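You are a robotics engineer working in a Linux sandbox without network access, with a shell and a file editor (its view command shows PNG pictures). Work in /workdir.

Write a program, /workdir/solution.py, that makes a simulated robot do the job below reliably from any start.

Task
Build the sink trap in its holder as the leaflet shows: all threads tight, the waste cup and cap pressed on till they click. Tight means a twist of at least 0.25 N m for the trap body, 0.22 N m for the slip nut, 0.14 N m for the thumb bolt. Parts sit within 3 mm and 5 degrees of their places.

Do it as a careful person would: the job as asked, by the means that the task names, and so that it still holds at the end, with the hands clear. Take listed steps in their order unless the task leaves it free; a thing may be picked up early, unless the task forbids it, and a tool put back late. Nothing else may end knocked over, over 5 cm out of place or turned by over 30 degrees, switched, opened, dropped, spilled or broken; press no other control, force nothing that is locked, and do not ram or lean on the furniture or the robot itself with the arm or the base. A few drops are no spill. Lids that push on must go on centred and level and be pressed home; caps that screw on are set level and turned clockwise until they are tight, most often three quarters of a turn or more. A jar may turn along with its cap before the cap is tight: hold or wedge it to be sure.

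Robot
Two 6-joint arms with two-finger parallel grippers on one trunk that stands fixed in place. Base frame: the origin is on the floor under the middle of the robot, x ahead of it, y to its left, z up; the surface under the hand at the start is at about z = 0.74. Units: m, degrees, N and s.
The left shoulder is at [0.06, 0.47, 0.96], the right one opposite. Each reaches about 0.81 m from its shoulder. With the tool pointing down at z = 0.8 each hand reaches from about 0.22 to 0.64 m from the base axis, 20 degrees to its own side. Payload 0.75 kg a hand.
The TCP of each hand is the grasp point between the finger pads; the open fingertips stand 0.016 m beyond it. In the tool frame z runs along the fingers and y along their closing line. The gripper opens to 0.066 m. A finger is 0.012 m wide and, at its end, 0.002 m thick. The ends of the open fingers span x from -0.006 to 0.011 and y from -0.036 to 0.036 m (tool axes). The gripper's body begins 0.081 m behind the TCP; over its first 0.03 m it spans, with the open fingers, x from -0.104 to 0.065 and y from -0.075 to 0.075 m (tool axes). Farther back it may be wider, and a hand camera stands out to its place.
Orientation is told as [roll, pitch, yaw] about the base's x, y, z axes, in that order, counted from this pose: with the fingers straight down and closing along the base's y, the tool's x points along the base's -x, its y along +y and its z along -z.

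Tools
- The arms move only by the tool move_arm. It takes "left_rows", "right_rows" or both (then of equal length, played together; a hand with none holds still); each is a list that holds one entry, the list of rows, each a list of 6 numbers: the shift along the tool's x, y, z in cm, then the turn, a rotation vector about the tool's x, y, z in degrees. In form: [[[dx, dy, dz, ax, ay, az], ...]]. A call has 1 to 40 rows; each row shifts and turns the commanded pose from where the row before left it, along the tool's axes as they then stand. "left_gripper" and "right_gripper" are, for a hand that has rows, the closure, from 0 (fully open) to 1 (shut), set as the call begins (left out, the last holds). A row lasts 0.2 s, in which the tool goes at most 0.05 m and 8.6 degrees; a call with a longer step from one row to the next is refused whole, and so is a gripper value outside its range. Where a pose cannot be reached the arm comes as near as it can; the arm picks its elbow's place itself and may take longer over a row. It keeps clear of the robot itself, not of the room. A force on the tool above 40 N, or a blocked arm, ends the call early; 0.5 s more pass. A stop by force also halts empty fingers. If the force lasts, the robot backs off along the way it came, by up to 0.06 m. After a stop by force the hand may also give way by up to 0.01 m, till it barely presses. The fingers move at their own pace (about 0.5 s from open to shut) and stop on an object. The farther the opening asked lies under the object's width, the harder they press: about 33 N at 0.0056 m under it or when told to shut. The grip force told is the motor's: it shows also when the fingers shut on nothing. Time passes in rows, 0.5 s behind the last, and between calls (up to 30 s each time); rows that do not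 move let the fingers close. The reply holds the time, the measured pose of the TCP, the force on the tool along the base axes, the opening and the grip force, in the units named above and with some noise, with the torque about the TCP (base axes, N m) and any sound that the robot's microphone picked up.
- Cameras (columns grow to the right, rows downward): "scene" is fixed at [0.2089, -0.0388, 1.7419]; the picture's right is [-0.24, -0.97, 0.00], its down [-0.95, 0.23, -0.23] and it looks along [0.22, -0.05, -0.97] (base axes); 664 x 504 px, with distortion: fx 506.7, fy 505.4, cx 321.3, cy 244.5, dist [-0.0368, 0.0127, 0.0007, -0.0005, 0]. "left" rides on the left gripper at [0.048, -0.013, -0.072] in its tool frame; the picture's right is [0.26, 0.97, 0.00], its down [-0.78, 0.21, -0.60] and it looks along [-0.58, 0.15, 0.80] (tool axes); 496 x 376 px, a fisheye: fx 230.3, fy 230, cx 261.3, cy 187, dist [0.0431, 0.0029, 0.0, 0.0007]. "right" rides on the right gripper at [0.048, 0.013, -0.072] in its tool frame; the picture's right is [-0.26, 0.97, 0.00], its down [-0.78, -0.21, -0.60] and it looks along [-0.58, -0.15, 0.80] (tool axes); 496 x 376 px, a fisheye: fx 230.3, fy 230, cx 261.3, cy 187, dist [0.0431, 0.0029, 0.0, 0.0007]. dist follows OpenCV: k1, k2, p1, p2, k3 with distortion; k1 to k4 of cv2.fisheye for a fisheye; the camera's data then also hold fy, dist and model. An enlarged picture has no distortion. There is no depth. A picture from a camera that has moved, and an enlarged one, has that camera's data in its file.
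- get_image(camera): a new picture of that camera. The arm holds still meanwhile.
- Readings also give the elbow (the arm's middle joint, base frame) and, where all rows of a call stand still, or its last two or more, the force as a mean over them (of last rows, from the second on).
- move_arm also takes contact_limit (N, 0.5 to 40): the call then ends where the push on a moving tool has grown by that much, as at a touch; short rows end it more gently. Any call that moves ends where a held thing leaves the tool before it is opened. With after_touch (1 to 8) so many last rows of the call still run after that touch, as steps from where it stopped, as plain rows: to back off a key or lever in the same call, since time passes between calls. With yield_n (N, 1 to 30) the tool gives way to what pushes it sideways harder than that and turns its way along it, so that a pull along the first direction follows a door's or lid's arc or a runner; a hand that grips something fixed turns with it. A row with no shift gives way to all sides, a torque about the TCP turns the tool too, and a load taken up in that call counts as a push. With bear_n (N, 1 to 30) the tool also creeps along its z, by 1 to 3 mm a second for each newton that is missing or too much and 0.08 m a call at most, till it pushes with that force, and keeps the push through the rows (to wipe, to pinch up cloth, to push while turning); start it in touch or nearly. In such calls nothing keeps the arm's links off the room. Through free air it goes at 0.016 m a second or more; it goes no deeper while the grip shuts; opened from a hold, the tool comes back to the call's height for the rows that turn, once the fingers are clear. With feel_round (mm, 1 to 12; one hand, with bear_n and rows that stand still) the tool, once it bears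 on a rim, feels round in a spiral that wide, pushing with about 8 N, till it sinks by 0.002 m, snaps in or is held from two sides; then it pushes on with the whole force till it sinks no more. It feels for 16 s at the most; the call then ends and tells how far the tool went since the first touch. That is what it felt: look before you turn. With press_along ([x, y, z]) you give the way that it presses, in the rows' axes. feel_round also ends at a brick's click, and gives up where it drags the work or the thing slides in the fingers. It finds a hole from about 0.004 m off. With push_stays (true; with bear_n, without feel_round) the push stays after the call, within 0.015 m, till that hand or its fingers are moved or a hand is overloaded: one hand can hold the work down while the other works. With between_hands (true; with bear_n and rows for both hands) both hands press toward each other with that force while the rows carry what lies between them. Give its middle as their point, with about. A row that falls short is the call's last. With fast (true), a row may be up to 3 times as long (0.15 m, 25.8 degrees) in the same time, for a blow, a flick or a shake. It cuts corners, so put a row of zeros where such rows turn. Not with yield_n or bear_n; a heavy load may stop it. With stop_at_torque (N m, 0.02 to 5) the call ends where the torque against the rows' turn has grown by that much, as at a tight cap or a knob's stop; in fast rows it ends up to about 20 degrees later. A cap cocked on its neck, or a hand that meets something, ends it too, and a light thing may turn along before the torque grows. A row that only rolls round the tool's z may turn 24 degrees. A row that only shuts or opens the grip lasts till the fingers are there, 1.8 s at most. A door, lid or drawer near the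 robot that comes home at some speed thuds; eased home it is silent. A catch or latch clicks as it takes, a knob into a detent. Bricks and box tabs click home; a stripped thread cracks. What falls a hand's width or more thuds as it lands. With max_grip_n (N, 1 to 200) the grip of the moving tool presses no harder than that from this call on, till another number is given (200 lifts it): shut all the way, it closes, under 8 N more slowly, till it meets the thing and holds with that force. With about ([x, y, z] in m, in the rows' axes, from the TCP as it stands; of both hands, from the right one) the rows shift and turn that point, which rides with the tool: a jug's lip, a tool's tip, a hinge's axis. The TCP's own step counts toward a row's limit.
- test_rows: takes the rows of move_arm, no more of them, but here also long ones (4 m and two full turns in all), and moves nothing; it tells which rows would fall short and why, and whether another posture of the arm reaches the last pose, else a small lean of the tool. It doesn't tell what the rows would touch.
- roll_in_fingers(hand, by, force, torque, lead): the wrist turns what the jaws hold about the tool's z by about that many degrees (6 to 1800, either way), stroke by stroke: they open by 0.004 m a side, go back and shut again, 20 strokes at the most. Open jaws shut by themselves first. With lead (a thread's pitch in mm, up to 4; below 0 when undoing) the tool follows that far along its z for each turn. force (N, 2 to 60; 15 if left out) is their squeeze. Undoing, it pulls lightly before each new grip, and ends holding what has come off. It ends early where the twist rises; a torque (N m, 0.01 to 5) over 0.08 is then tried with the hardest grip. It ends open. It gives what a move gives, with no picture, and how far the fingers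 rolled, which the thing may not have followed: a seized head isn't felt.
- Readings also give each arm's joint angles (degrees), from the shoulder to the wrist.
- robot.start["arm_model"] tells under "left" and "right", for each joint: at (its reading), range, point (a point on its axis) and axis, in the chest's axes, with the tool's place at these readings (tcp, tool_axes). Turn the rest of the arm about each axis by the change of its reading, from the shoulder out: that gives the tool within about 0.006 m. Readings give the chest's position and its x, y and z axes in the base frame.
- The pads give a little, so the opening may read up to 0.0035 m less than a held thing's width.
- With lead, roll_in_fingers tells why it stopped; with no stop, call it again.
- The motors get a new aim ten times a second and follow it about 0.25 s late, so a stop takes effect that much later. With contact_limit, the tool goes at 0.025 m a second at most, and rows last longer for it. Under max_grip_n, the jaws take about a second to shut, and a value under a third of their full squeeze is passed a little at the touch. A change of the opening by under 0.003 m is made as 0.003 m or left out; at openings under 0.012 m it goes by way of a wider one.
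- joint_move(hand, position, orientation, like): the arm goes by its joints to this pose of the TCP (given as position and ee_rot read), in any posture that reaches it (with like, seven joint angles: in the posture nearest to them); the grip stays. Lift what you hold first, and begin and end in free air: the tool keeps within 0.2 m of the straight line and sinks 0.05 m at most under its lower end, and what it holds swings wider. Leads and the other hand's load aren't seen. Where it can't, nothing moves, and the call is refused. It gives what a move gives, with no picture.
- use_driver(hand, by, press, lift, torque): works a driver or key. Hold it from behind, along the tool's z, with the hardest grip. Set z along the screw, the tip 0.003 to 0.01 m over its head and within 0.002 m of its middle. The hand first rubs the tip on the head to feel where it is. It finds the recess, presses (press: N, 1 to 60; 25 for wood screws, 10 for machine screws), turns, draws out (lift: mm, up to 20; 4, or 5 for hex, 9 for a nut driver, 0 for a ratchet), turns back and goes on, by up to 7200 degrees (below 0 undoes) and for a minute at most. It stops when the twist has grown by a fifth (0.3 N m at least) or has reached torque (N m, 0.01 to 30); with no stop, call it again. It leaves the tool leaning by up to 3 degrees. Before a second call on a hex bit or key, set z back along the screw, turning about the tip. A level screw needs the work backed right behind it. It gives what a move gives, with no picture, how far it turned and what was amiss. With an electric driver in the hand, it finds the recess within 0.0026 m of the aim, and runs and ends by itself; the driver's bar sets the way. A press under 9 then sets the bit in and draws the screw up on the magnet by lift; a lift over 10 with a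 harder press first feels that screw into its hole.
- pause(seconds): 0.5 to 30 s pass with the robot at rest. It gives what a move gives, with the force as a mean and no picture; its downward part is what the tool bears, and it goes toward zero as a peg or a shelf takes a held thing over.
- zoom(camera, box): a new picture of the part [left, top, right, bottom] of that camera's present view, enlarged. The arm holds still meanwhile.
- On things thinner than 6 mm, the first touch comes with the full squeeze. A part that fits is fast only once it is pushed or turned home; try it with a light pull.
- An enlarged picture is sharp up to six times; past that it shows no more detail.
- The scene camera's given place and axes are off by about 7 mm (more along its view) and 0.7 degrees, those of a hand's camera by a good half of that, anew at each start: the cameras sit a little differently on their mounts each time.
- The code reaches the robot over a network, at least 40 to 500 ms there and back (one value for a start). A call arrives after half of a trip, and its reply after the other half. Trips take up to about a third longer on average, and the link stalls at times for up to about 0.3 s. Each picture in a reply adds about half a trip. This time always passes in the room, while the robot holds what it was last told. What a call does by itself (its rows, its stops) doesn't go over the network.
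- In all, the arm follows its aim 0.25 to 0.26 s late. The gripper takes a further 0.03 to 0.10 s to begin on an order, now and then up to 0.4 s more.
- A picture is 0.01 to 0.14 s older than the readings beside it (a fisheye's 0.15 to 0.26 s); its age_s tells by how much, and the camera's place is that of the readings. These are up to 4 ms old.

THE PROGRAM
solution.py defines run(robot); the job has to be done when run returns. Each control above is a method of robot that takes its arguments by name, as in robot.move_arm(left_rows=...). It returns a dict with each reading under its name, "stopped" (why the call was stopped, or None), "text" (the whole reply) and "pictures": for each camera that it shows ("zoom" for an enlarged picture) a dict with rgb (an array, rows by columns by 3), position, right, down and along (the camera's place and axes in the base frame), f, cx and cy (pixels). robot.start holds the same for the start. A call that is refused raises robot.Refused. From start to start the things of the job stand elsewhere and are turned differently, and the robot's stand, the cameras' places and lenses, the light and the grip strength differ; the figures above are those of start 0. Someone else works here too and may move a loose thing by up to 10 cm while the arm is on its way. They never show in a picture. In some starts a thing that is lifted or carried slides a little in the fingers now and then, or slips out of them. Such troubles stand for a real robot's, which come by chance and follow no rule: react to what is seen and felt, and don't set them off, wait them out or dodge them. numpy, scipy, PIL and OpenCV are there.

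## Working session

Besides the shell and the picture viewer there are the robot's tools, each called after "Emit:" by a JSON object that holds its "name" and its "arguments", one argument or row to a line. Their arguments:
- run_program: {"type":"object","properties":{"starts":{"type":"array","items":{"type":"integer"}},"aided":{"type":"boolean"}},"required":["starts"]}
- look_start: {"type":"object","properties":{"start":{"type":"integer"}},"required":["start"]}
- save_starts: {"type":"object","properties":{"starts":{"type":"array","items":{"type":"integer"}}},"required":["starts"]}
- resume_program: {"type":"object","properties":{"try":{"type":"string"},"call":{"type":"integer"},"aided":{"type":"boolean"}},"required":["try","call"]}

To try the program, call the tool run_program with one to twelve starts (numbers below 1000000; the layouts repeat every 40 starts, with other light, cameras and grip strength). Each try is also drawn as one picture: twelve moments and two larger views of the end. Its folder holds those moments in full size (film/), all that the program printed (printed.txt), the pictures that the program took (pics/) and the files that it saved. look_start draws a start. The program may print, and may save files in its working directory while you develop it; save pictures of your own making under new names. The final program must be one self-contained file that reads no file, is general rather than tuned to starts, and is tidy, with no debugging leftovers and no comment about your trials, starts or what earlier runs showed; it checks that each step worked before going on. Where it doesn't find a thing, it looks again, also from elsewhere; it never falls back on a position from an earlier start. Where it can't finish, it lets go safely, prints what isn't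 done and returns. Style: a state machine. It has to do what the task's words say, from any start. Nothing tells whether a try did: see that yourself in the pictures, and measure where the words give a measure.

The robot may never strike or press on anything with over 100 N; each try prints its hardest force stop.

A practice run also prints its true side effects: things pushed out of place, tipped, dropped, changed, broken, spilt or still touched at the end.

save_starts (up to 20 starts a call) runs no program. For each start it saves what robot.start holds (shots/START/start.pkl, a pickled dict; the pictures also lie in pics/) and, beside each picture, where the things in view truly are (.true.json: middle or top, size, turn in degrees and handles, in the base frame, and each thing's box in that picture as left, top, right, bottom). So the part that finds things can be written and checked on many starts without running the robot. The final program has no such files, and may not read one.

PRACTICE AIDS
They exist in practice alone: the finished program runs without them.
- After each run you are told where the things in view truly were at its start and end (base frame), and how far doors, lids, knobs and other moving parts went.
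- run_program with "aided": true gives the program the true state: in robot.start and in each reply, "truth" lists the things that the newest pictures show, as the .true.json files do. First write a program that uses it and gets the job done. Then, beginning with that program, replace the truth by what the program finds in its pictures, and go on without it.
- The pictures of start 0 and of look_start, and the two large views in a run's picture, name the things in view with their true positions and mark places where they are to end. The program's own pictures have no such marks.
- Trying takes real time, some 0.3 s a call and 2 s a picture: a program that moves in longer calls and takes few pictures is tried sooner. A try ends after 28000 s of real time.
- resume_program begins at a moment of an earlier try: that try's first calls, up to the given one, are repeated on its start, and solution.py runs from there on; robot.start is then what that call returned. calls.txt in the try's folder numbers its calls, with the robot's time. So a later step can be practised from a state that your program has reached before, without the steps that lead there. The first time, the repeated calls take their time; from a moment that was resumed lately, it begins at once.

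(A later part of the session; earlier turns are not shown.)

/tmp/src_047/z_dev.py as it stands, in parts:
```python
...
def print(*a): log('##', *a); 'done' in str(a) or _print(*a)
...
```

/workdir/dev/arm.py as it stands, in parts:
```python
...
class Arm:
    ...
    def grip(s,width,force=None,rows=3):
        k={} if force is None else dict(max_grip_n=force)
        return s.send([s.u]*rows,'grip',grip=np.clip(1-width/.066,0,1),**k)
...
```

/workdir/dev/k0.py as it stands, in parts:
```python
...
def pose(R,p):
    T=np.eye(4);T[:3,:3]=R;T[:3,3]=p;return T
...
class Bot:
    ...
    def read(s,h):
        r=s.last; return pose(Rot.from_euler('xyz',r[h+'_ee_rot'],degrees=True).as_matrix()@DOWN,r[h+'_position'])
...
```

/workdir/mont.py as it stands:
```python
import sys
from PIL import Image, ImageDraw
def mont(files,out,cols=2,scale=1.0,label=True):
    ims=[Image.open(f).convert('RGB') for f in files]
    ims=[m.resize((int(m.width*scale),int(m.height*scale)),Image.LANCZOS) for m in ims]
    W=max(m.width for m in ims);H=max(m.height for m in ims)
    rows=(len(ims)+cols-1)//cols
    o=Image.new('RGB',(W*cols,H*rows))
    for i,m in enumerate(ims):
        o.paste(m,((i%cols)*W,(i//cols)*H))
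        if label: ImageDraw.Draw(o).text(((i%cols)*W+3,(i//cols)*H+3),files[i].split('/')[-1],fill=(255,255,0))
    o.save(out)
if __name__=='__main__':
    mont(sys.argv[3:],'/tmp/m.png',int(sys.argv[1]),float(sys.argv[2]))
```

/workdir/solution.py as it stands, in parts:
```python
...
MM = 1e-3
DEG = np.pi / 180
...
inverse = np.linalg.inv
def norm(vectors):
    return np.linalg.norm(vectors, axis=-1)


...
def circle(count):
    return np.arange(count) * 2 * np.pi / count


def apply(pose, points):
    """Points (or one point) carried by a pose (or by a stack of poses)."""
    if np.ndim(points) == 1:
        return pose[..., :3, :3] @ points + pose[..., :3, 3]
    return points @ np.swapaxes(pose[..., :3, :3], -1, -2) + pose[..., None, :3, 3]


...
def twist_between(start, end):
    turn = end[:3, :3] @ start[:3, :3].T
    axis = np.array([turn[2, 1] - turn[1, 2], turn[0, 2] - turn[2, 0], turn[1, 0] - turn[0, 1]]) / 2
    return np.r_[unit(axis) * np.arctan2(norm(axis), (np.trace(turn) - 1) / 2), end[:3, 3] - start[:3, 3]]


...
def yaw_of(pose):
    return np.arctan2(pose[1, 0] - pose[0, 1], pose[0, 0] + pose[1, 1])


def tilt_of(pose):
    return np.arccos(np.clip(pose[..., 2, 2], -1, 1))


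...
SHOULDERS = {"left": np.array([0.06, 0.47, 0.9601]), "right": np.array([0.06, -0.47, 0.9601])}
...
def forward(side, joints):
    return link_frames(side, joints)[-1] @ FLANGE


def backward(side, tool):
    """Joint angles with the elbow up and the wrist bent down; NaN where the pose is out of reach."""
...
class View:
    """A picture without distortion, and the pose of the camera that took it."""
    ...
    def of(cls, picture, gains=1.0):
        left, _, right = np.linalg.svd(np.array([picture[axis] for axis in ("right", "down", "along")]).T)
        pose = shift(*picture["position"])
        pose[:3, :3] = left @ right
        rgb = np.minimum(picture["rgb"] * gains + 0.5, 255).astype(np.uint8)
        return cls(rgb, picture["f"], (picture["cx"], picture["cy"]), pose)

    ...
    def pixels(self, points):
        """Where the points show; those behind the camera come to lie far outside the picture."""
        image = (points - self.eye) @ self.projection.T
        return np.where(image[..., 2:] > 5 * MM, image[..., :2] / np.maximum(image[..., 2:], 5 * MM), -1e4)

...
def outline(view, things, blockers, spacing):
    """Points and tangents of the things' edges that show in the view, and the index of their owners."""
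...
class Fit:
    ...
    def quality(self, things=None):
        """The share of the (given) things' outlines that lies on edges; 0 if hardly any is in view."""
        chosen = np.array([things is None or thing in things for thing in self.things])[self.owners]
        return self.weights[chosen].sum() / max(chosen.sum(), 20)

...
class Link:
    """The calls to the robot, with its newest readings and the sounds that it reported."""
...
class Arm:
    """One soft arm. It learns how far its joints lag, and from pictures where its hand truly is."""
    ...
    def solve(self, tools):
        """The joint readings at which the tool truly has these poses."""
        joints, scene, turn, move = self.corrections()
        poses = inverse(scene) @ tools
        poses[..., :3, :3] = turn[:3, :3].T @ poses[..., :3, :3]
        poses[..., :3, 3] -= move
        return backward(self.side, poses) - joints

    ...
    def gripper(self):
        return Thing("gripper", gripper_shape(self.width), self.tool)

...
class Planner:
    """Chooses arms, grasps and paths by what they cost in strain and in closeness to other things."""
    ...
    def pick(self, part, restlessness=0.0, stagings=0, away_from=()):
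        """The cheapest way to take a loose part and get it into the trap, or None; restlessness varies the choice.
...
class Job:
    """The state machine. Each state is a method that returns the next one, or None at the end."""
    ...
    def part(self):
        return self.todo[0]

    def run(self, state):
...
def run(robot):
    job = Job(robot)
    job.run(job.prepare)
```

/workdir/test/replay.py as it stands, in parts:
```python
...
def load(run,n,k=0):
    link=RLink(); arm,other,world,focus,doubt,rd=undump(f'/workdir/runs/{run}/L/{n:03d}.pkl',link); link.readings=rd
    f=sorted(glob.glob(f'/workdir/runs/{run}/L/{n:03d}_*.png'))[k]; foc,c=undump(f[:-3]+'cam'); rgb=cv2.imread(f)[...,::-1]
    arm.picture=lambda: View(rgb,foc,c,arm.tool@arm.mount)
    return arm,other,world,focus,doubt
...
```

View /tmp/m.png

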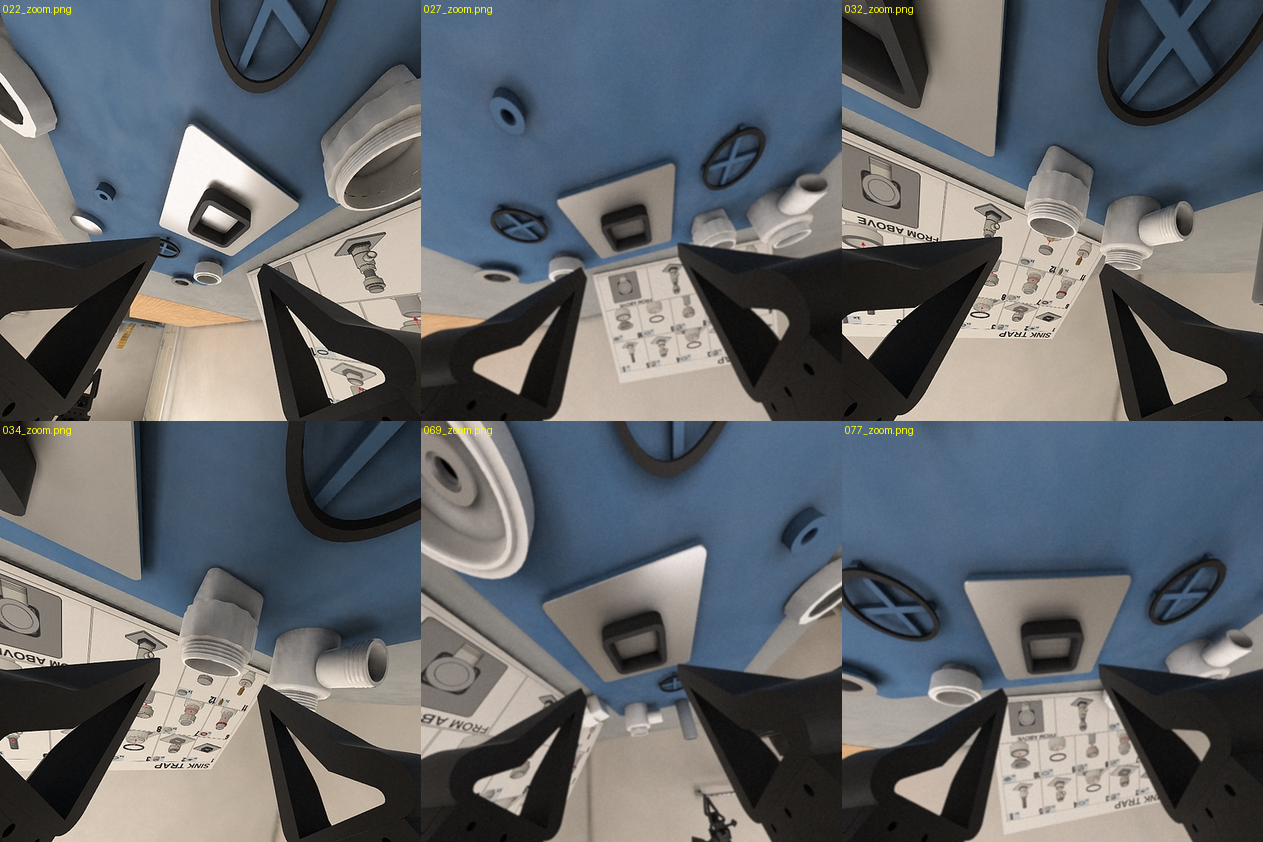

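```bash
cd /workdir && ls test shots | tr '\n' ' '; echo; cat mk.py; cat src/z_dev.py | head -150; cat test/plans.py | head -60
```

```text
shots: 0 1 10 11 12 13 14 15 16 17 18 19 2 20 200 201 202 203 204 205 206 207 208 209 21 210 211 212 213 214 215 216 217 218 219 22 220 221 222 223 224 225 226 227 228 229 23 230 231 232 233 234 235 236 237 238 239 24 25 26 261 27 28 29 3 30 31 32 33 34 35 36 37 38 39 4 5 6 7 8 9  test: b10.py b11.py b19.py b9.py board.py board225.py boardall.py bolts.py boltturn.py calib.py cap.py collect_trap.py colour.py colours.py common.py crop.py false.py false2.py handfind.py lint.py loads.py loads2.py loadseq.py outlet.py outlet2.py outlet3.py outlet4.py p217.py p217b.py p275.py p281.py p283.py p31.py plans.py refind.py refit.py replay.py rivals.py s21.py sight.py sink.py sits.py sits2.py skew.py sub.py survey.py sv1.py sv2.py sv3.py takeq.py tint.py toppled.py trapq.py tube2.py twists.py 
"""python3 mk.py final | python3 mk.py [stop_after=99] [minutes=75] [resume pickle]"""
import sys,glob
src=''.join(open(f).read() for f in sorted(glob.glob('/workdir/src/[a-y]_*.py')))
a=sys.argv[1:]
if a[:1]!=['final']:
    a+=['99','75',''][len(a):]
    src+=f'\n\nSTOP_AFTER, MINUTES, RESUME = {a[0]}, {a[1]}, {a[2]!r}\n'+open('/workdir/src/z_dev.py').read()
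open('/workdir/solution.py','w').write(src)
compile(src,'solution.py','exec')
# ---- development logging (not part of the final program)
import pickle, time, os, io, sys, traceback
np.set_printoptions(precision=1, suppress=True, linewidth=220, sign=' ')
cv2.setNumThreads(1)
DEV = dict(calls=0, pics=0, looks=0, job=None, truth={})
_print = print
def log(*a):
    with open('out.txt', 'a') as f: f.write(' '.join(str(x) for x in a) + '\n')
def print(*a): log('##', *a); 'done' in str(a) or _print(*a)
class _P(pickle.Pickler):
    def persistent_id(s, o):
        if isinstance(o, Link): return ('link', '')
        if isinstance(o, Part): return ('part', o.name)
        if isinstance(o, (Shape, type)):
            for k, v in globals().items():
                if v is o: return ('g', k)
def dump(o, f):
    with open(f, 'wb') as h: _P(h).dump(o)
def undump(f, link=None):
    class U(pickle.Unpickler):
        def persistent_load(s, p): return link if p[0] == 'link' else PARTS[p[1]] if p[0] == 'part' else globals()[p[1]]
    return U(open(f, 'rb')).load()
def wrap_(cls, name):
    def deco(fn):
        old = getattr(cls, name) if cls else globals()[name]
        new = lambda *a, **k: fn(old, *a, **k)
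        new.__name__ = name
        setattr(cls, name, new) if cls else globals().__setitem__(name, new)
    return deco
def clock(): return round(DEV['job'].link.readings['clock'], 1)
@wrap_(Link, 'call')
def _(old, s, control, **k):
    DEV['calls'] += 1; n = len(s.sounds); r = old(s, control, **k)
    for t in r.get('truth') or []: DEV['truth'].setdefault(t['name'], [])
    for name in {t['name'] for t in r.get('truth') or []}: DEV['truth'][name] = [t for t in r['truth'] if t['name'] == name]
    if s.sounds[n:]: log('   SOUND', DEV['calls'], s.sounds[n:])
    if r.get('stopped') or 'out of reach' in r['text']: log('   STOP', DEV['calls'], control, [l for l in r['text'].split('\n') if not l.startswith(('clock', 'left_', 'right_', 'chest'))])
    return r
def truth_err(w, thing):
    T = DEV['truth']; n = 'sealing ring' if 'ring' in thing.name else thing.name
    if n not in T or 'holder0' not in DEV: return ''
    m = apply(inverse(w.board.pose), apply(thing.pose, np.array([.0147 * (n == 'trap body'), 0, PARTS[thing.name].height / 2]))) + DEV['holder0']
    t = min(T[n], key=lambda t: norm(m - t['centre']))
    return f"err{(m - t['centre']) * 1e3} tilt {tilt_of(thing.pose) / DEG:.0f}/{t.get('tilt')}"
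@wrap_(None, 'look')
def _(old, view, arm, other, world, focus=None, doubt=()):
    DEV['looks'] = n = DEV['pics']; t0 = time.process_time(); T0 = arm.tool; f0 = focus.pose if focus else None
    dump((arm, other, world, focus, doubt, {k: v for k, v in arm.link.readings.items() if k not in ('pictures', 'truth')}), f'L/{n:03d}.pkl')
    try: fit = old(view, arm, other, world, focus, doubt)
    except Setback: log(f'  look{n} FAILED'); sketch(n, DEV['view'], arm, other, world); raise
    d = twist_between(T0, arm.tool); st = [t for t in (world.holder, *world.trap) if t is not focus]
    log(f'  look{n} {arm.side[0]} q{fit.quality():.2f} st{fit.quality(st):.2f} d{norm(d[:3]) / DEG:.1f}° {d[3:] * 1e3}', f'focus{fit.quality([focus]):.2f} {(focus.pose - f0)[:3, 3] * 1e3} {norm(twist_between(f0, focus.pose)[:3]) / DEG:.0f}° {truth_err(world, focus)}' if focus else 'top ' + truth_err(world, world.trap[-1]) if world.trap else '', f'{time.process_time() - t0:.1f}s')
    sketch(n, fit.view, arm, other, world); return fit
@wrap_(Arm, 'picture')
def _(old, s):
    v = DEV['view'] = old(s); DEV['pics'] += 1; cv2.imwrite(f"L/{DEV['pics']:03d}_0.png", v.rgb[..., ::-1]); dump((v.focal, v.centre), f"L/{DEV['pics']:03d}_0.cam"); return v
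def sketch(n, view, arm, other, world):
    im = view.rgb.copy(); things = [world.board, world.holder, *world.trap, *world.loose.values()] + ([arm.carried()] if arm.load else [])
    P, _, o = outline(view, things, [arm.gripper(), other.gripper()], 5)
    for u, i in zip(view.pixels(P), o): cv2.circle(im, tuple(int(round(x * 16)) for x in u), 12, [(0, 255, 0), (255, 0, 255), (255, 255, 0)][i % 3], -1, cv2.LINE_AA, 4)
    cv2.imwrite(f'L/d{n}.jpg', im[..., ::-1])
@wrap_(None, 'fit_load')
def _(old, view, arm, world, lead=0.0):
    dump((arm, DEV['job'].hands.other(arm), world, None, (), {k: v for k, v in arm.link.readings.items() if k not in ('pictures', 'truth')}), f"L/{DEV['pics']:03d}l.pkl")
    p = arm.load.pose; q = old(view, arm, world, lead); d = twist_between(p @ shift(z=0), arm.load.pose)
    log(f'   load{DEV["pics"]} q{q:.2f} w{arm.width * 1e3:.1f} {d[:3] / DEG} {d[3:] * 1e3} {truth_err(world, arm.carried())}'); sketch(f"{DEV['pics']}l", view, arm, DEV['job'].hands.other(arm), world); return q
@wrap_(None, 'fit_afresh')
def _(old, view, world, thing, quality, blockers):
    q = old(view, world, thing, quality, blockers)
    if q != quality: log(f'   afresh q{q:.2f} {truth_err(world, thing)}')
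    return q
@wrap_(Arm, 'glide')
def _(old, s, goal, *a, **k):
    old(s, goal, *a, **k); log(f'    glide#{DEV["calls"]} z{(s.pad[2] - BOARD_TOP) * 1e3:.1f} {(s.pad - apply(goal, PAD)) * 1e3} {norm(twist_between(s.tool, goal)[:3]) / DEG:.1f}° F{np.array(s.reading("ft_force"))}')
@wrap_(Arm, 'travel')
def _(old, s, stops, **k):
    old(s, stops, **k); log(f'    travel#{DEV["calls"]} {s.side[0]} {len(stops)} to{np.degrees(stops[-1]).round()} off{np.degrees(s.joints - stops[-1])}')
@wrap_(Arm, 'squeeze')
def _(old, s, *a, **k):
    old(s, *a, **k); log(f'    squeeze#{DEV["calls"]} w{s.width * 1e3:.1f} gf{s.reading("grip_force")}')
@wrap_(Arm, 'push_down')
def _(old, s, force, **k):
    old(s, force, **k); log(f'    push#{DEV["calls"]} {force} pad{(s.pad - DEV["job"].world.axis()[:3, 3]) * 1e3} F{np.array(s.reading("ft_force"))} w{s.width * 1e3:.1f}')
@wrap_(Hands, 'run_down')
def _(old, s, part, progress, turn):
    old(s, part, progress, turn); t = DEV['truth'].get(part.name, [{}])[0]
    log(f'   stroke#{DEV["calls"]} t{clock()} turned {progress.turned / DEG:.0f} Mz', ' '.join(DEV.pop('mz', [])), 'truth', t.get('yaw'), t.get('centre', [0] * 3)[2])
@wrap_(Arm, 'follow')
def _(old, s, path, free=True, wrench=None, **k):
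    old(s, path, free, wrench, **k)
    if wrench is not None: DEV.setdefault('mz', []).append(f'{s.twist_felt * 100:.0f}' + (f"@{DEV['truth'].get(DEV['job'].part.name, [{}])[0].get('yaw', 0):.0f}" if DEV['job'].part.name == 'thumb bolt' and DEV['job'].progress.turned > 28 else ''))
@wrap_(Planner, 'pick')
def _(old, s, part, *a, **kw):
    k = old(s, part, *a, **kw)
    if not k: log('  pick', part.name, 'none'); return k
    h = inverse(k.pose) @ k.tool
    log(f'  pick {part.name} {k.arm.side} {(np.pi - tilt_of(h)) / DEG:.0f}{"f" * int(h[2, 0] > 0)} at {k.pose[:3, 3] * 1e3} tilt {tilt_of(k.pose) / DEG:.0f}', '' if k.rest is None else f'rest {k.rest[:3, 3] * 1e3} {tilt_of(k.rest) / DEG:.0f}'); return k
@wrap_(Hands, 'tighten')
def _(old, s, part, sw, progress):
    log(f'  sweep {sw.arm.side} {sw.pitch / DEG:.0f} {sw.flip / DEG:.0f} start {sw.start / DEG:.0f} span {sw.span / DEG:.0f} cost {sw.cost:.1f}'); return old(s, part, sw, progress)
@wrap_(Part, 'sits_right')
def _(old, s, pose, level):
    r = old(s, pose, level); log(f'  sits {r} {pose[:3, 3] * 1e3} level {level * 1e3:.1f} tilt {tilt_of(pose) / DEG:.1f}'); return r
@wrap_(None, 'stitched_view')
def _(old, *a):
    v = old(*a); dump((v.rgb, v.focal, v.centre, v.pose), f'L/scene{DEV["calls"]}.pkl'); return v
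def state_(name):
    @wrap_(Job, name)
    def _(old, s):
        if name in ('plan', 'screw', 'insert', 'recover', 'inspect'): dump((s, DEV['calls'], DEV['looks'], DEV['pics'], DEV.get('holder0'), name), f'L/job{DEV["calls"]}.pkl')
        if (len(STEPS) - len(s.todo) >= STOP_AFTER) or time.time() - DEV['t0'] > 60 * MINUTES: log('DEV STOP'); return None
        log(f'{name} [{s.part.name if s.todo else ""}] call {DEV["calls"]} t{clock()} real {time.time() - DEV["t0"]:.0f} cpu {time.process_time():.0f}')
        try: r = old(s)
        except Setback: raise
        except Exception: log(traceback.format_exc()); raise
        if name == 'survey':
            for p in s.todo: log('   ', p.name, truth_err(s.world, s.world.loose[p.name]) if p.name in s.world.loose else 'MISSING')
        return r
for n in 'prepare survey search plan make_room take look_around stage insert inspect screw press centre tick_off recover finish give_up'.split(): state_(n)
def run(robot):
    os.makedirs('L', exist_ok=True); DEV['t0'] = time.time()
    if RESUME:
        class Proxy:
            start = {**robot.start, 'pictures': pickle.load(open('/workdir/shots/%s/start.pkl' % RESUME.split('_start')[1].split('/')[0], 'rb'))['pictures']}
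            def __getattr__(s, n): return getattr(robot, n)
        link = Link(Proxy()); job, DEV['calls'], DEV['looks'], DEV['pics'], h0, name = undump(RESUME, link); DEV['job'] = job
        if h0 is not None: DEV['holder0'] = h0
        return job.run(getattr(job, name))
    for t in robot.start.get('truth') or []:
        DEV['truth'].setdefault(t['name'], []).append(t)
        if t['name'] == 'trap holder': DEV['holder0'] = np.array([t['centre'][0], t['centre'][1], BOARD_TOP])
    job = DEV['job'] = Job(robot); job.run(job.prepare)
    log('END', clock(), 'real', round(time.time() - DEV['t0']))
exec(open('/workdir/test/common.py').read())
class FakeRobot:
    start=pickle.load(open('/workdir/shots/0/start.pkl','rb'))
class FakeArm(Arm):
    q=None
    joints=property(lambda s: Arm.joints.fget(s) if s.q is None else s.q)
def truth_world(s):
    T=TRUTH[s]; w=World(); c=T['trap holder']['centre']; w.board.pose=shift(c[0],c[1],BOARD_TOP); w.holder.pose=w.board.pose.copy()
    lf=T.get('sink trap leaflet'); w.leaflet.pose=w.board.pose@LEAFLET_PLACE
    if lf: w.leaflet.pose=shift(*lf['centre'][:2],.741)@rz((lf['yaw']+90)*DEG)@shift(-.0965)@ry(-63*DEG)
    rng=np.random.default_rng(s)
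    for p in STEPS:
        if 'ring' in p.name: w.loose[p.name]=Thing(p.name,p.shape,w.board.pose@shift(-.045,.125 if 'lower' in p.name else -.125,.0075)); continue
        t=T[p.name]; ti=t['tilt']*DEG; m=np.array(t['centre'])
        if ti>1: sg=rng.choice([1,-1]); R=rz(t['yaw']*DEG-sg*np.pi/2)@ry(np.pi/2 if p.sides==1 else ti)@rz(sg*77*DEG)
        elif ti>.05:
            l=m-w.board.pose[:3,3]; d=[abs(l[0]+.175),abs(l[1]+.265),abs(l[0]-.105),abs(l[1]-.265)]; R=rz(np.pi+np.argmin(d)*np.pi/2)@ry(ti)
        else: R=rz((t['yaw']-90)*DEG)
        w.loose[p.name]=Thing(p.name,p.shape,w.rested(p,shift(*m)@R@shift(-.0147*(p.sides==1),0,-p.height/2)))
    return w
if __name__=='__main__':
  for s in map(int,sys.argv[1:]):
    w=truth_world(s); link=Link(FakeRobot); arms=[FakeArm(link,h) for h in SHOULDERS]; P=Planner(w,arms); out=[]; t0=time.process_time()
    for a in arms: a.q=parking(a,np.array([.2,0,1.7]))[0]; a.has_bearings=True
    for p in STEPS:
        txt=''; a=arms[0]; rest=a.q
        try:
            for n in range(4):
                k=P.pick(p,0,n) or P.clearing(p)
                if not k: raise Setback('no pick')
                a=k.arm; held=inverse(k.pose)@k.tool; txt+=f'{a.side[0].upper()}{round((np.pi-tilt_of(held))/DEG)}'+('f' if held[2,0]>0 else '')
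                if k.rest is None: break
                w.loose[k.part.name].pose=k.rest; txt+=('' if k.part is p else ' CLEAR '+k.part.name)+'>'+('lie' if tilt_of(k.rest)>1 else 'up')+'>'
            txt+=f':{P.cost_of(k,k.tool):.1f}'; rest=a.q; r=P.route(a,a.solve(backed(k.tool,STAND_OFF)),.066); txt+='v'*(len(r)-1)
            a.q=a.solve(raised(k.tool,.04)); a.load=Thing(p.name,p.shape,inverse(held)); del w.loose[p.name]
            sp,c=P.entering_costs(a,p,held[None],k.grip.width*MM); r=P.route(a,a.solve(w.axis()@shift(z=(p.mouth+30)*MM)@rz(sp[c.argmin()])@held),k.grip.width*MM); txt+='w'*(len(r)-1)
            if p.sides==1 and c.argmin(): txt+='(off)'
            a.q=rest; a.load=None
        except Setback as e: txt+=f' !!{e}'; w.loose.pop(p.name,0); a.q=rest; a.load=None
        w.put_in_trap(p,p.seat*MM,np.pi)
        try:
            if p.steadied: sw,h,held=P.steadying(p); txt+=f' H{round((np.pi-tilt_of(held))/DEG)}'+('f' if held[2,0]>0 else '')
            elif p.turns: sw=P.sweep(arms,p,p.grips[0])
            if p.turns: txt+=f' [{sw.arm.side[0].upper()}{sw.pitch/DEG:.0f}{"f"*(sw.flip>0)} {sw.span/DEG:.0f} {sw.cost:.1f}]'
        except Setback as e: txt+=f' !!{e}'
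        out.append(p.name.split()[-1][:3]+' '+txt)
    print(s,(w.board.pose[:2,3]*100).round().astype(int),f'{time.process_time()-t0:.0f}s','|'.join(out),flush=True)
```

```bash
cd /workdir && python3 mont.py 2 0.9 runs/047_start339/film.png runs/047_start316/film.png; grep -c . runs/047_start339/calls.txt
```

```text
892
```

```bash
cd /workdir && cat test/common.py | head -30; cat > test/again.py <<'E'
"""replay a final run's pictures: again.py RUN NPICS"""
import sys,glob,json,pickle,os
from PIL import Image
RUN=sys.argv[1]; N=int(sys.argv[2])
exec(open(os.environ.get('SOL',RUN+'/solution.py')).read())
cv2.setNumThreads(1)
np.set_printoptions(precision=1,suppress=True,linewidth=200)
def pic(f):
    d=json.load(open(f[:-4]+'.json')); d['rgb']=np.array(Image.open(f).convert('RGB')); d['file']=f; return d
files=sorted(glob.glob(RUN+'/pics/*_zoom.png'))
S0=pickle.load(open('/workdir/shots/0/start.pkl','rb'))
class Stop(BaseException): pass
class R:
    class Refused(Exception): pass
    start={**S0,'pictures':{c:pic(f'{RUN}/pics/000_{c}.png') for c in('scene','left','right')}}
NOM={}
for side in SHOULDERS:
    class T: robot=type('x',(),{'start':S0}); readings=S0
    NOM[side]=Arm(T,side).mount
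Q={s:backward(s,View.of(R.start['pictures'][s]).pose@inverse(NOM[s])) for s in SHOULDERS}; W={s:.066 for s in SHOULDERS}
Arm.joints=property(lambda s:Q[s.side].copy()); Arm.told_pose=property(lambda s:forward(s.side,Q[s.side])); Arm.width=property(lambda s:W[s.side])
def follow(s,path,free=True,wrench=None,opening=None,force=None):
    Q[s.side]=path[-1]
    if opening is not None: W[s.side]=opening
Arm.follow=follow; Arm.jump=lambda s,q:Q.__setitem__(s.side,q)
def send(s,aims,opening=None,force=None):
    if opening is not None: W[s.side]=opening or job.pick.grip.width*MM
Arm.send=send
K=[0]
def zoom(s,camera,box):
    if K[0]>=N: raise Stop
    p=pic(files[K[0]]); K[0]+=1; v=View.of(p,s.gains[camera])
    if camera!='scene':
        t=v.pose@inverse(NOM[camera]); print(os.path.basename(p['file']),camera,'off',(t-forward(camera,Q[camera]))[:3,3]*1e3); Q[camera]=backward(camera,t)
    return v
Link.zoom=zoom
_look=look
def look(view,arm,other,world,focus=None,doubt=()):
    T0=arm.tool; f0=focus.pose if focus else None; fit=_look(view,arm,other,world,focus,doubt); d=twist_between(T0,arm.tool)
    print(f'  look q{fit.quality():.2f} d{norm(d[:3])/DEG:.1f} {d[3:]*1e3}',f'focus {fit.quality([focus]):.2f} moved {(focus.pose-f0)[:3,3]*1e3} at {apply(inverse(world.holder.pose),focus.pose[:3,3])*1e3} tilt {tilt_of(focus.pose)/DEG:.1f} yaw {yaw_of(focus.pose)/DEG:.0f} in tool {apply(inverse(arm.tool),focus.pose[:3,3])*1e3}' if focus else '')
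    im=fit.view.rgb.copy(); things=[world.board,world.holder,*world.trap,*world.loose.values()]
    P,_,o=outline(fit.view,things,[arm.gripper()],5)
    for u,i in zip(fit.view.pixels(P),o): cv2.circle(im,tuple(int(round(x*16)) for x in u),12,[(0,255,0),(255,0,255),(255,255,0)][i%3],-1,cv2.LINE_AA,4)
    cv2.imwrite(f'/tmp/a{K[0]}.png',im[...,::-1]); return fit
_cal=Arm.calibrate
def cal(s): m=s.mount; _cal(s); d=twist_between(m,s.mount); print('  cal',s.side,s.calibrated,d[:3]/DEG,d[3:]*1e3)
Arm.calibrate=cal
_pick=Planner.pick
def pk(s,part,*a,**k):
    r=_pick(s,part,*a,**k)
    if r: h=inverse(r.pose)@r.tool; print('  pick',part.name,r.arm.side,r.grip,round((np.pi-tilt_of(h))/DEG),h[2,0]>0,np.degrees(r.arm.solve(r.tool)),'at',apply(inverse(s.world.holder.pose),r.pose[:3,3])*1e3)
    return r
Planner.pick=pk
job=Job(R)
try: job.run(job.prepare)
except Stop: pass
E
time python3 test/again.py runs/047_start323 18
```

```text
import sys,time,pickle,glob,os
os.environ['OMP_NUM_THREADS']='1'
mods=sorted(f for f in glob.glob('/workdir/src/[a-y]_*.py') if 'collect' not in f)
for f in mods: exec(compile(open(f).read(),f,'exec'))
cv2.setNumThreads(1)
np.set_printoptions(precision=2,suppress=True,linewidth=200)
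TRUTH=pickle.load(open('/workdir/T.pkl','rb'))
def draw(view,things,blockers=(),im=None):
    im=view.rgb.copy() if im is None else im
    P,_,o=outline(view,list(things),list(blockers),4)
    for u,i in zip(view.pixels(P),o): cv2.circle(im,tuple(int(round(x*16)) for x in u),12,[(0,255,0),(255,0,255),(255,255,0)][i%3],-1,cv2.LINE_AA,4)
    return im
002_zoom.png left off [ 0.9 -1.8 -4.6]
  cal left True [-0.  -0.2 -0.2] [-0.7  0.6 -1.8]
004_zoom.png right off [ 2.1 -0.5 -4.3]
  cal right True [-0.1  0.1  0.1] [ 2.1  3.5 -2.6]
022_zoom.png left off [-1.7 -1.1 -1.6]
  look q0.88 d1.1 [-6.6 -7.2 -3.3] 
027_zoom.png right off [ 1.1 -0.8 -0.1]
  look q0.78 d2.7 [-14.5   5.    1.3] 
  pick sediment cup left Grip(height=52.2, width=47, pitches=(8, 20, 28, 36, 44, 52, 60, 68), aside=0.0) 52 False [-53.1  59.9  53.8  57.3  60.1 -96.2] at [ 49.4 125.3   0. ]
032_zoom.png left off [-0.7 -1.1  0.5]
  look q0.88 d1.0 [2.  3.5 1.4] focus 0.86 moved [ 0.9 -0.7  0.3] at [ 50.3 124.8   0.3] tilt 0.7 yaw 0 in tool [ 47.4  -3.7 105.9]
034_zoom.png left off [-0.3  0.2 -0.3]
  look q0.86 d0.1 [ 0.3 -0.  -0.1] focus 0.85 moved [ 0.5 -0.1 -0.3] at [ 51.  124.7  -0. ] tilt 0.7 yaw 0 in tool [44.8 -0.7 72.2]
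real	0m35.094s
user	0m36.702s
sys	0m0.740s
```

View /workdir/runs/047_start339/film.png

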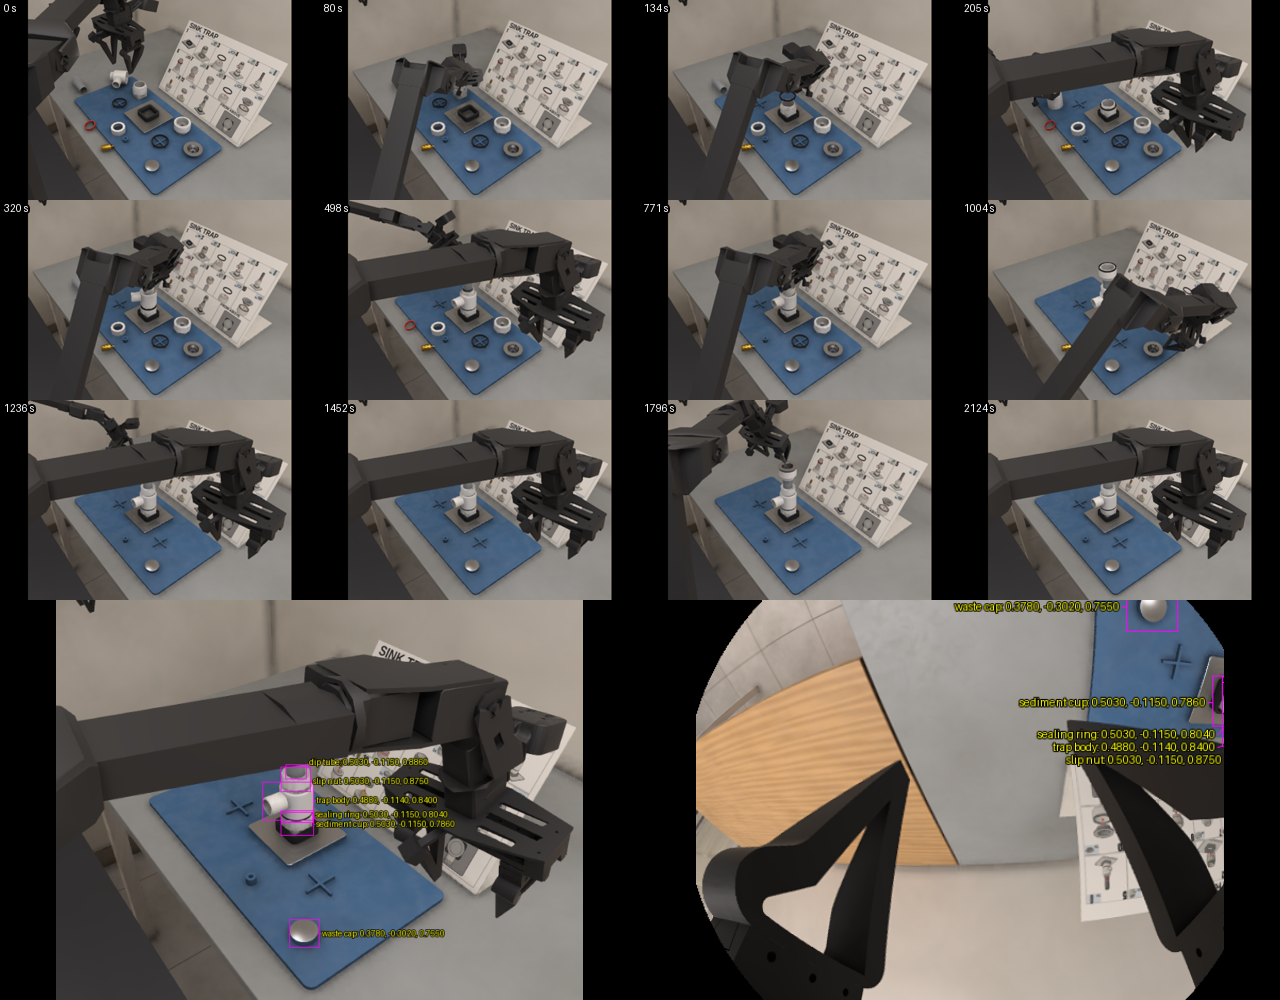

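```bash
cd /workdir && cat > test/cams.py <<'E'
import sys,glob,json,numpy as np
R=sys.argv[1]; calls=[l.split() for l in open(R+'/calls.txt')]; z=[c for c in calls if c[-1]=='zoom']; fs=sorted(glob.glob(R+'/pics/*_zoom.json'))
a,b=float(sys.argv[2]),float(sys.argv[3])
for c,f in zip(z,fs):
    d=json.load(open(f))
    if a<=float(c[1])<=b and d['position'][2]<1.4: print(c[0],c[1],f[-13:-5],d['position'],d['along'])
E
python3 test/cams.py runs/047_start339 1040 1260; awk '$2>1090 && $2<1200' runs/047_start339/calls.txt | tr '\n' ';'; echo; python3 test/cams.py runs/047_start311 200 520
```

```text
512 1040.1 563_zoom [0.4756, -0.2397, 1.0647] [0.2822, 0.9178, -0.2793]
515 1054.1 566_zoom [0.27, -0.0931, 0.8838] [0.4304, -0.6187, -0.6572]
517 1056.9 568_zoom [0.2754, -0.1023, 0.8545] [0.4159, -0.607, -0.6772]
528 1079.5 580_zoom [0.0826, -0.6993, 1.3955] [0.4877, 0.6233, -0.6112]
529 1079.8 581_zoom [0.0826, -0.6993, 1.3955] [0.4877, 0.6233, -0.6112]
530 1080.1 582_zoom [0.0826, -0.6993, 1.3955] [0.4877, 0.6233, -0.6112]
531 1080.5 583_zoom [0.0826, -0.6993, 1.3955] [0.4877, 0.6233, -0.6112]
532 1080.8 584_zoom [0.0826, -0.6993, 1.3955] [0.4877, 0.6233, -0.6112]
533 1081.1 585_zoom [0.0826, -0.6993, 1.3955] [0.4877, 0.6233, -0.6112]
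534 1081.4 586_zoom [0.0826, -0.6993, 1.3955] [0.4877, 0.6233, -0.6112]
535 1081.7 587_zoom [0.0826, -0.6993, 1.3955] [0.4877, 0.6233, -0.6112]
536 1081.9 588_zoom [0.0826, -0.6993, 1.3955] [0.4877, 0.6233, -0.6112]
538 1089.7 590_zoom [0.3955, -0.1355, 1.0809] [0.8888, 0.0351, -0.4568]
540 1093.1 592_zoom [0.3744, -0.1503, 1.0624] [0.8894, 0.0296, -0.4561]
542 1100.2 594_zoom [0.4818, -0.2526, 1.0731] [0.1548, 0.9277, -0.3396]
544 1105.4 596_zoom [0.3658, -0.3187, 0.9235] [-0.031, 0.9494, -0.3127]
546 1109.9 598_zoom [0.4726, -0.3226, 0.9184] [0.7701, 0.5027, -0.3926]
549 1119.9 602_zoom [0.5093, 0.1077, 0.9124] [0.7728, -0.5253, -0.356]
552 1132.7 605_zoom [0.1921, -0.2134, 0.9139] [0.8671, -0.2802, -0.412]
555 1145.6 608_zoom [0.393, 0.125, 0.9113] [-0.0677, -0.9184, -0.3896]
558 1157.4 611_zoom [0.5445, -0.5734, 0.9212] [0.4311, 0.8499, -0.3031]
560 1162.2 613_zoom [0.287, -0.5783, 0.9224] [0.6609, 0.6859, -0.3049]
563 1174.4 617_zoom [0.419, 0.1451, 0.9134] [0.8562, 0.3782, -0.3519]
566 1185.5 620_zoom [0.416, 0.3436, 0.9127] [-0.3047, -0.8594, -0.4106]
569 1197.8 623_zoom [0.0826, -0.6993, 1.3955] [0.4877, 0.6233, -0.6112]
570 1198.0 624_zoom [0.0826, -0.6993, 1.3955] [0.4877, 0.6233, -0.6112]
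571 1198.3 625_zoom [0.0826, -0.6993, 1.3955] [0.4877, 0.6233, -0.6112]
572 1198.6 626_zoom [0.0826, -0.6993, 1.3955] [0.4877, 0.6233, -0.6112]
573 1199.0 627_zoom [0.0826, -0.6993, 1.3955] [0.4877, 0.6233, -0.6112]
574 1199.3 628_zoom [0.0826, -0.6993, 1.3955] [0.4877, 0.6233, -0.6112]
575 1199.6 629_zoom [0.0826, -0.6993, 1.3955] [0.4877, 0.6233, -0.6112]
576 1199.9 630_zoom [0.0826, -0.6993, 1.3955] [0.4877, 0.6233, -0.6112]
577 1200.2 631_zoom [0.0826, -0.6993, 1.3955] [0.4877, 0.6233, -0.6112]
579 1208.1 633_zoom [0.3957, -0.1458, 1.0507] [0.8865, 0.0228, -0.4621]
581 1210.8 635_zoom [0.3915, -0.1382, 1.0641] [0.8883, 0.0285, -0.4582]
583 1213.5 637_zoom [0.4062, -0.1367, 1.0694] [0.8892, 0.0365, -0.4562]
585 1222.2 639_zoom [0.3644, -0.3201, 0.9238] [-0.0279, 0.9496, -0.3122]
587 1226.8 641_zoom [0.4878, -0.3241, 0.9189] [0.7718, 0.5022, -0.3901]
590 1236.6 645_zoom [0.4994, 0.1274, 0.913] [0.7742, -0.5286, -0.3483]
593 1248.7 648_zoom [0.2012, -0.2446, 0.9137] [0.8661, -0.2795, -0.4143]
539 1092.9 s move_arm;540 1093.1 s zoom;541 1100.0 s move_arm;542 1100.2 s zoom;543 1105.2 s move_arm;544 1105.4 s zoom;545 1109.8 s move_arm;546 1109.9 s zoom;547 1114.1 s move_arm;548 1119.8 s move_arm;549 1119.9 s zoom;550 1125.8 s move_arm;551 1132.5 s move_arm;552 1132.7 s zoom;553 1139.3 s move_arm;554 1145.4 s move_arm;555 1145.6 s zoom;556 1151.8 s move_arm;557 1157.2 s move_arm;558 1157.4 s zoom;559 1162.0 s move_arm;560 1162.2 s zoom;561 1168.5 s move_arm;562 1174.2 s move_arm;563 1174.4 s zoom;564 1183.5 s move_arm;565 1185.4 s move_arm;566 1185.5 s zoom;567 1192.0 s move_arm;568 1197.6 s move_arm;569 1197.8 s zoom;570 1198.0 s zoom;571 1198.3 s zoom;572 1198.6 s zoom;573 1199.0 s zoom;574 1199.3 s zoom;575 1199.6 s zoom;576 1199.9 s zoom;
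113 200.3 135_zoom [0.568, 0.151, 0.8865] [-0.0169, 0.5282, -0.8489]
119 210.3 141_zoom [0.5755, 0.1526, 0.8949] [-0.0341, 0.5279, -0.8487]
121 216.1 144_zoom [0.4306, 0.0208, 0.8901] [-0.0157, 0.6679, -0.7441]
123 218.4 146_zoom [0.427, 0.0191, 0.8652] [0.0133, 0.6777, -0.7352]
130 241.9 154_zoom [0.4836, -0.0431, 0.9179] [-0.374, 0.0829, -0.9237]
132 245.2 156_zoom [0.4789, -0.0217, 0.8931] [-0.3742, 0.0791, -0.924]
137 253.7 162_zoom [0.4744, -0.0042, 0.9113] [-0.3753, 0.0716, -0.9241]
140 265.7 166_zoom [0.5535, -0.2138, 0.9293] [0.0803, 0.9968, -0.0059]
142 267.9 168_zoom [0.5528, -0.2139, 0.9111] [0.08, 0.9964, -0.0286]
146 272.4 172_zoom [0.5524, -0.214, 0.9012] [0.0795, 0.9965, -0.0249]
148 274.1 174_zoom [0.5533, -0.2129, 0.9049] [0.0792, 0.9965, -0.0278]
151 277.2 178_zoom [0.5523, -0.2123, 0.9046] [0.0792, 0.9965, -0.0261]
158 288.3 185_zoom [0.4727, -0.2445, 0.9358] [0.6421, 0.7658, -0.0364]
160 293.1 188_zoom [0.5505, -0.2369, 0.9789] [0.1254, 0.9513, -0.2816]
162 295.7 190_zoom [0.5472, -0.2212, 0.9506] [0.1287, 0.9533, -0.273]
184 322.4 213_zoom [0.5461, -0.2032, 0.9259] [0.1314, 0.9529, -0.2734]
195 352.1 226_zoom [0.5479, -0.2027, 0.9236] [0.127, 0.953, -0.2753]
207 382.9 239_zoom [0.5452, -0.2039, 0.9218] [0.13, 0.9522, -0.2764]
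217 410.8 250_zoom [0.5462, -0.2035, 0.9204] [0.1297, 0.9519, -0.2776]
228 439.9 263_zoom [0.5471, -0.2043, 0.9187] [0.127, 0.9515, -0.28]
252 468.2 288_zoom [0.4291, -0.0787, 0.9608] [0.8929, -0.2992, -0.3366]
254 474.0 290_zoom [0.3268, 0.0303, 0.9246] [0.6413, 0.7105, -0.2898]
256 476.6 292_zoom [0.337, 0.0478, 0.9005] [0.6418, 0.7026, -0.3072]
263 487.3 300_zoom [0.3438, 0.061, 0.9158] [0.6475, 0.7003, -0.3005]
265 492.1 302_zoom [0.4651, -0.1132, 1.0283] [0.9445, -0.0029, -0.3283]
267 494.0 304_zoom [0.4623, -0.1125, 1.0126] [0.9454, -0.0039, -0.3259]
270 497.1 307_zoom [0.4622, -0.1116, 1.0066] [0.9454, -0.0186, -0.3255]
277 508.5 314_zoom [0.427, -0.118, 1.0177] [0.9449, -0.011, -0.3271]
```

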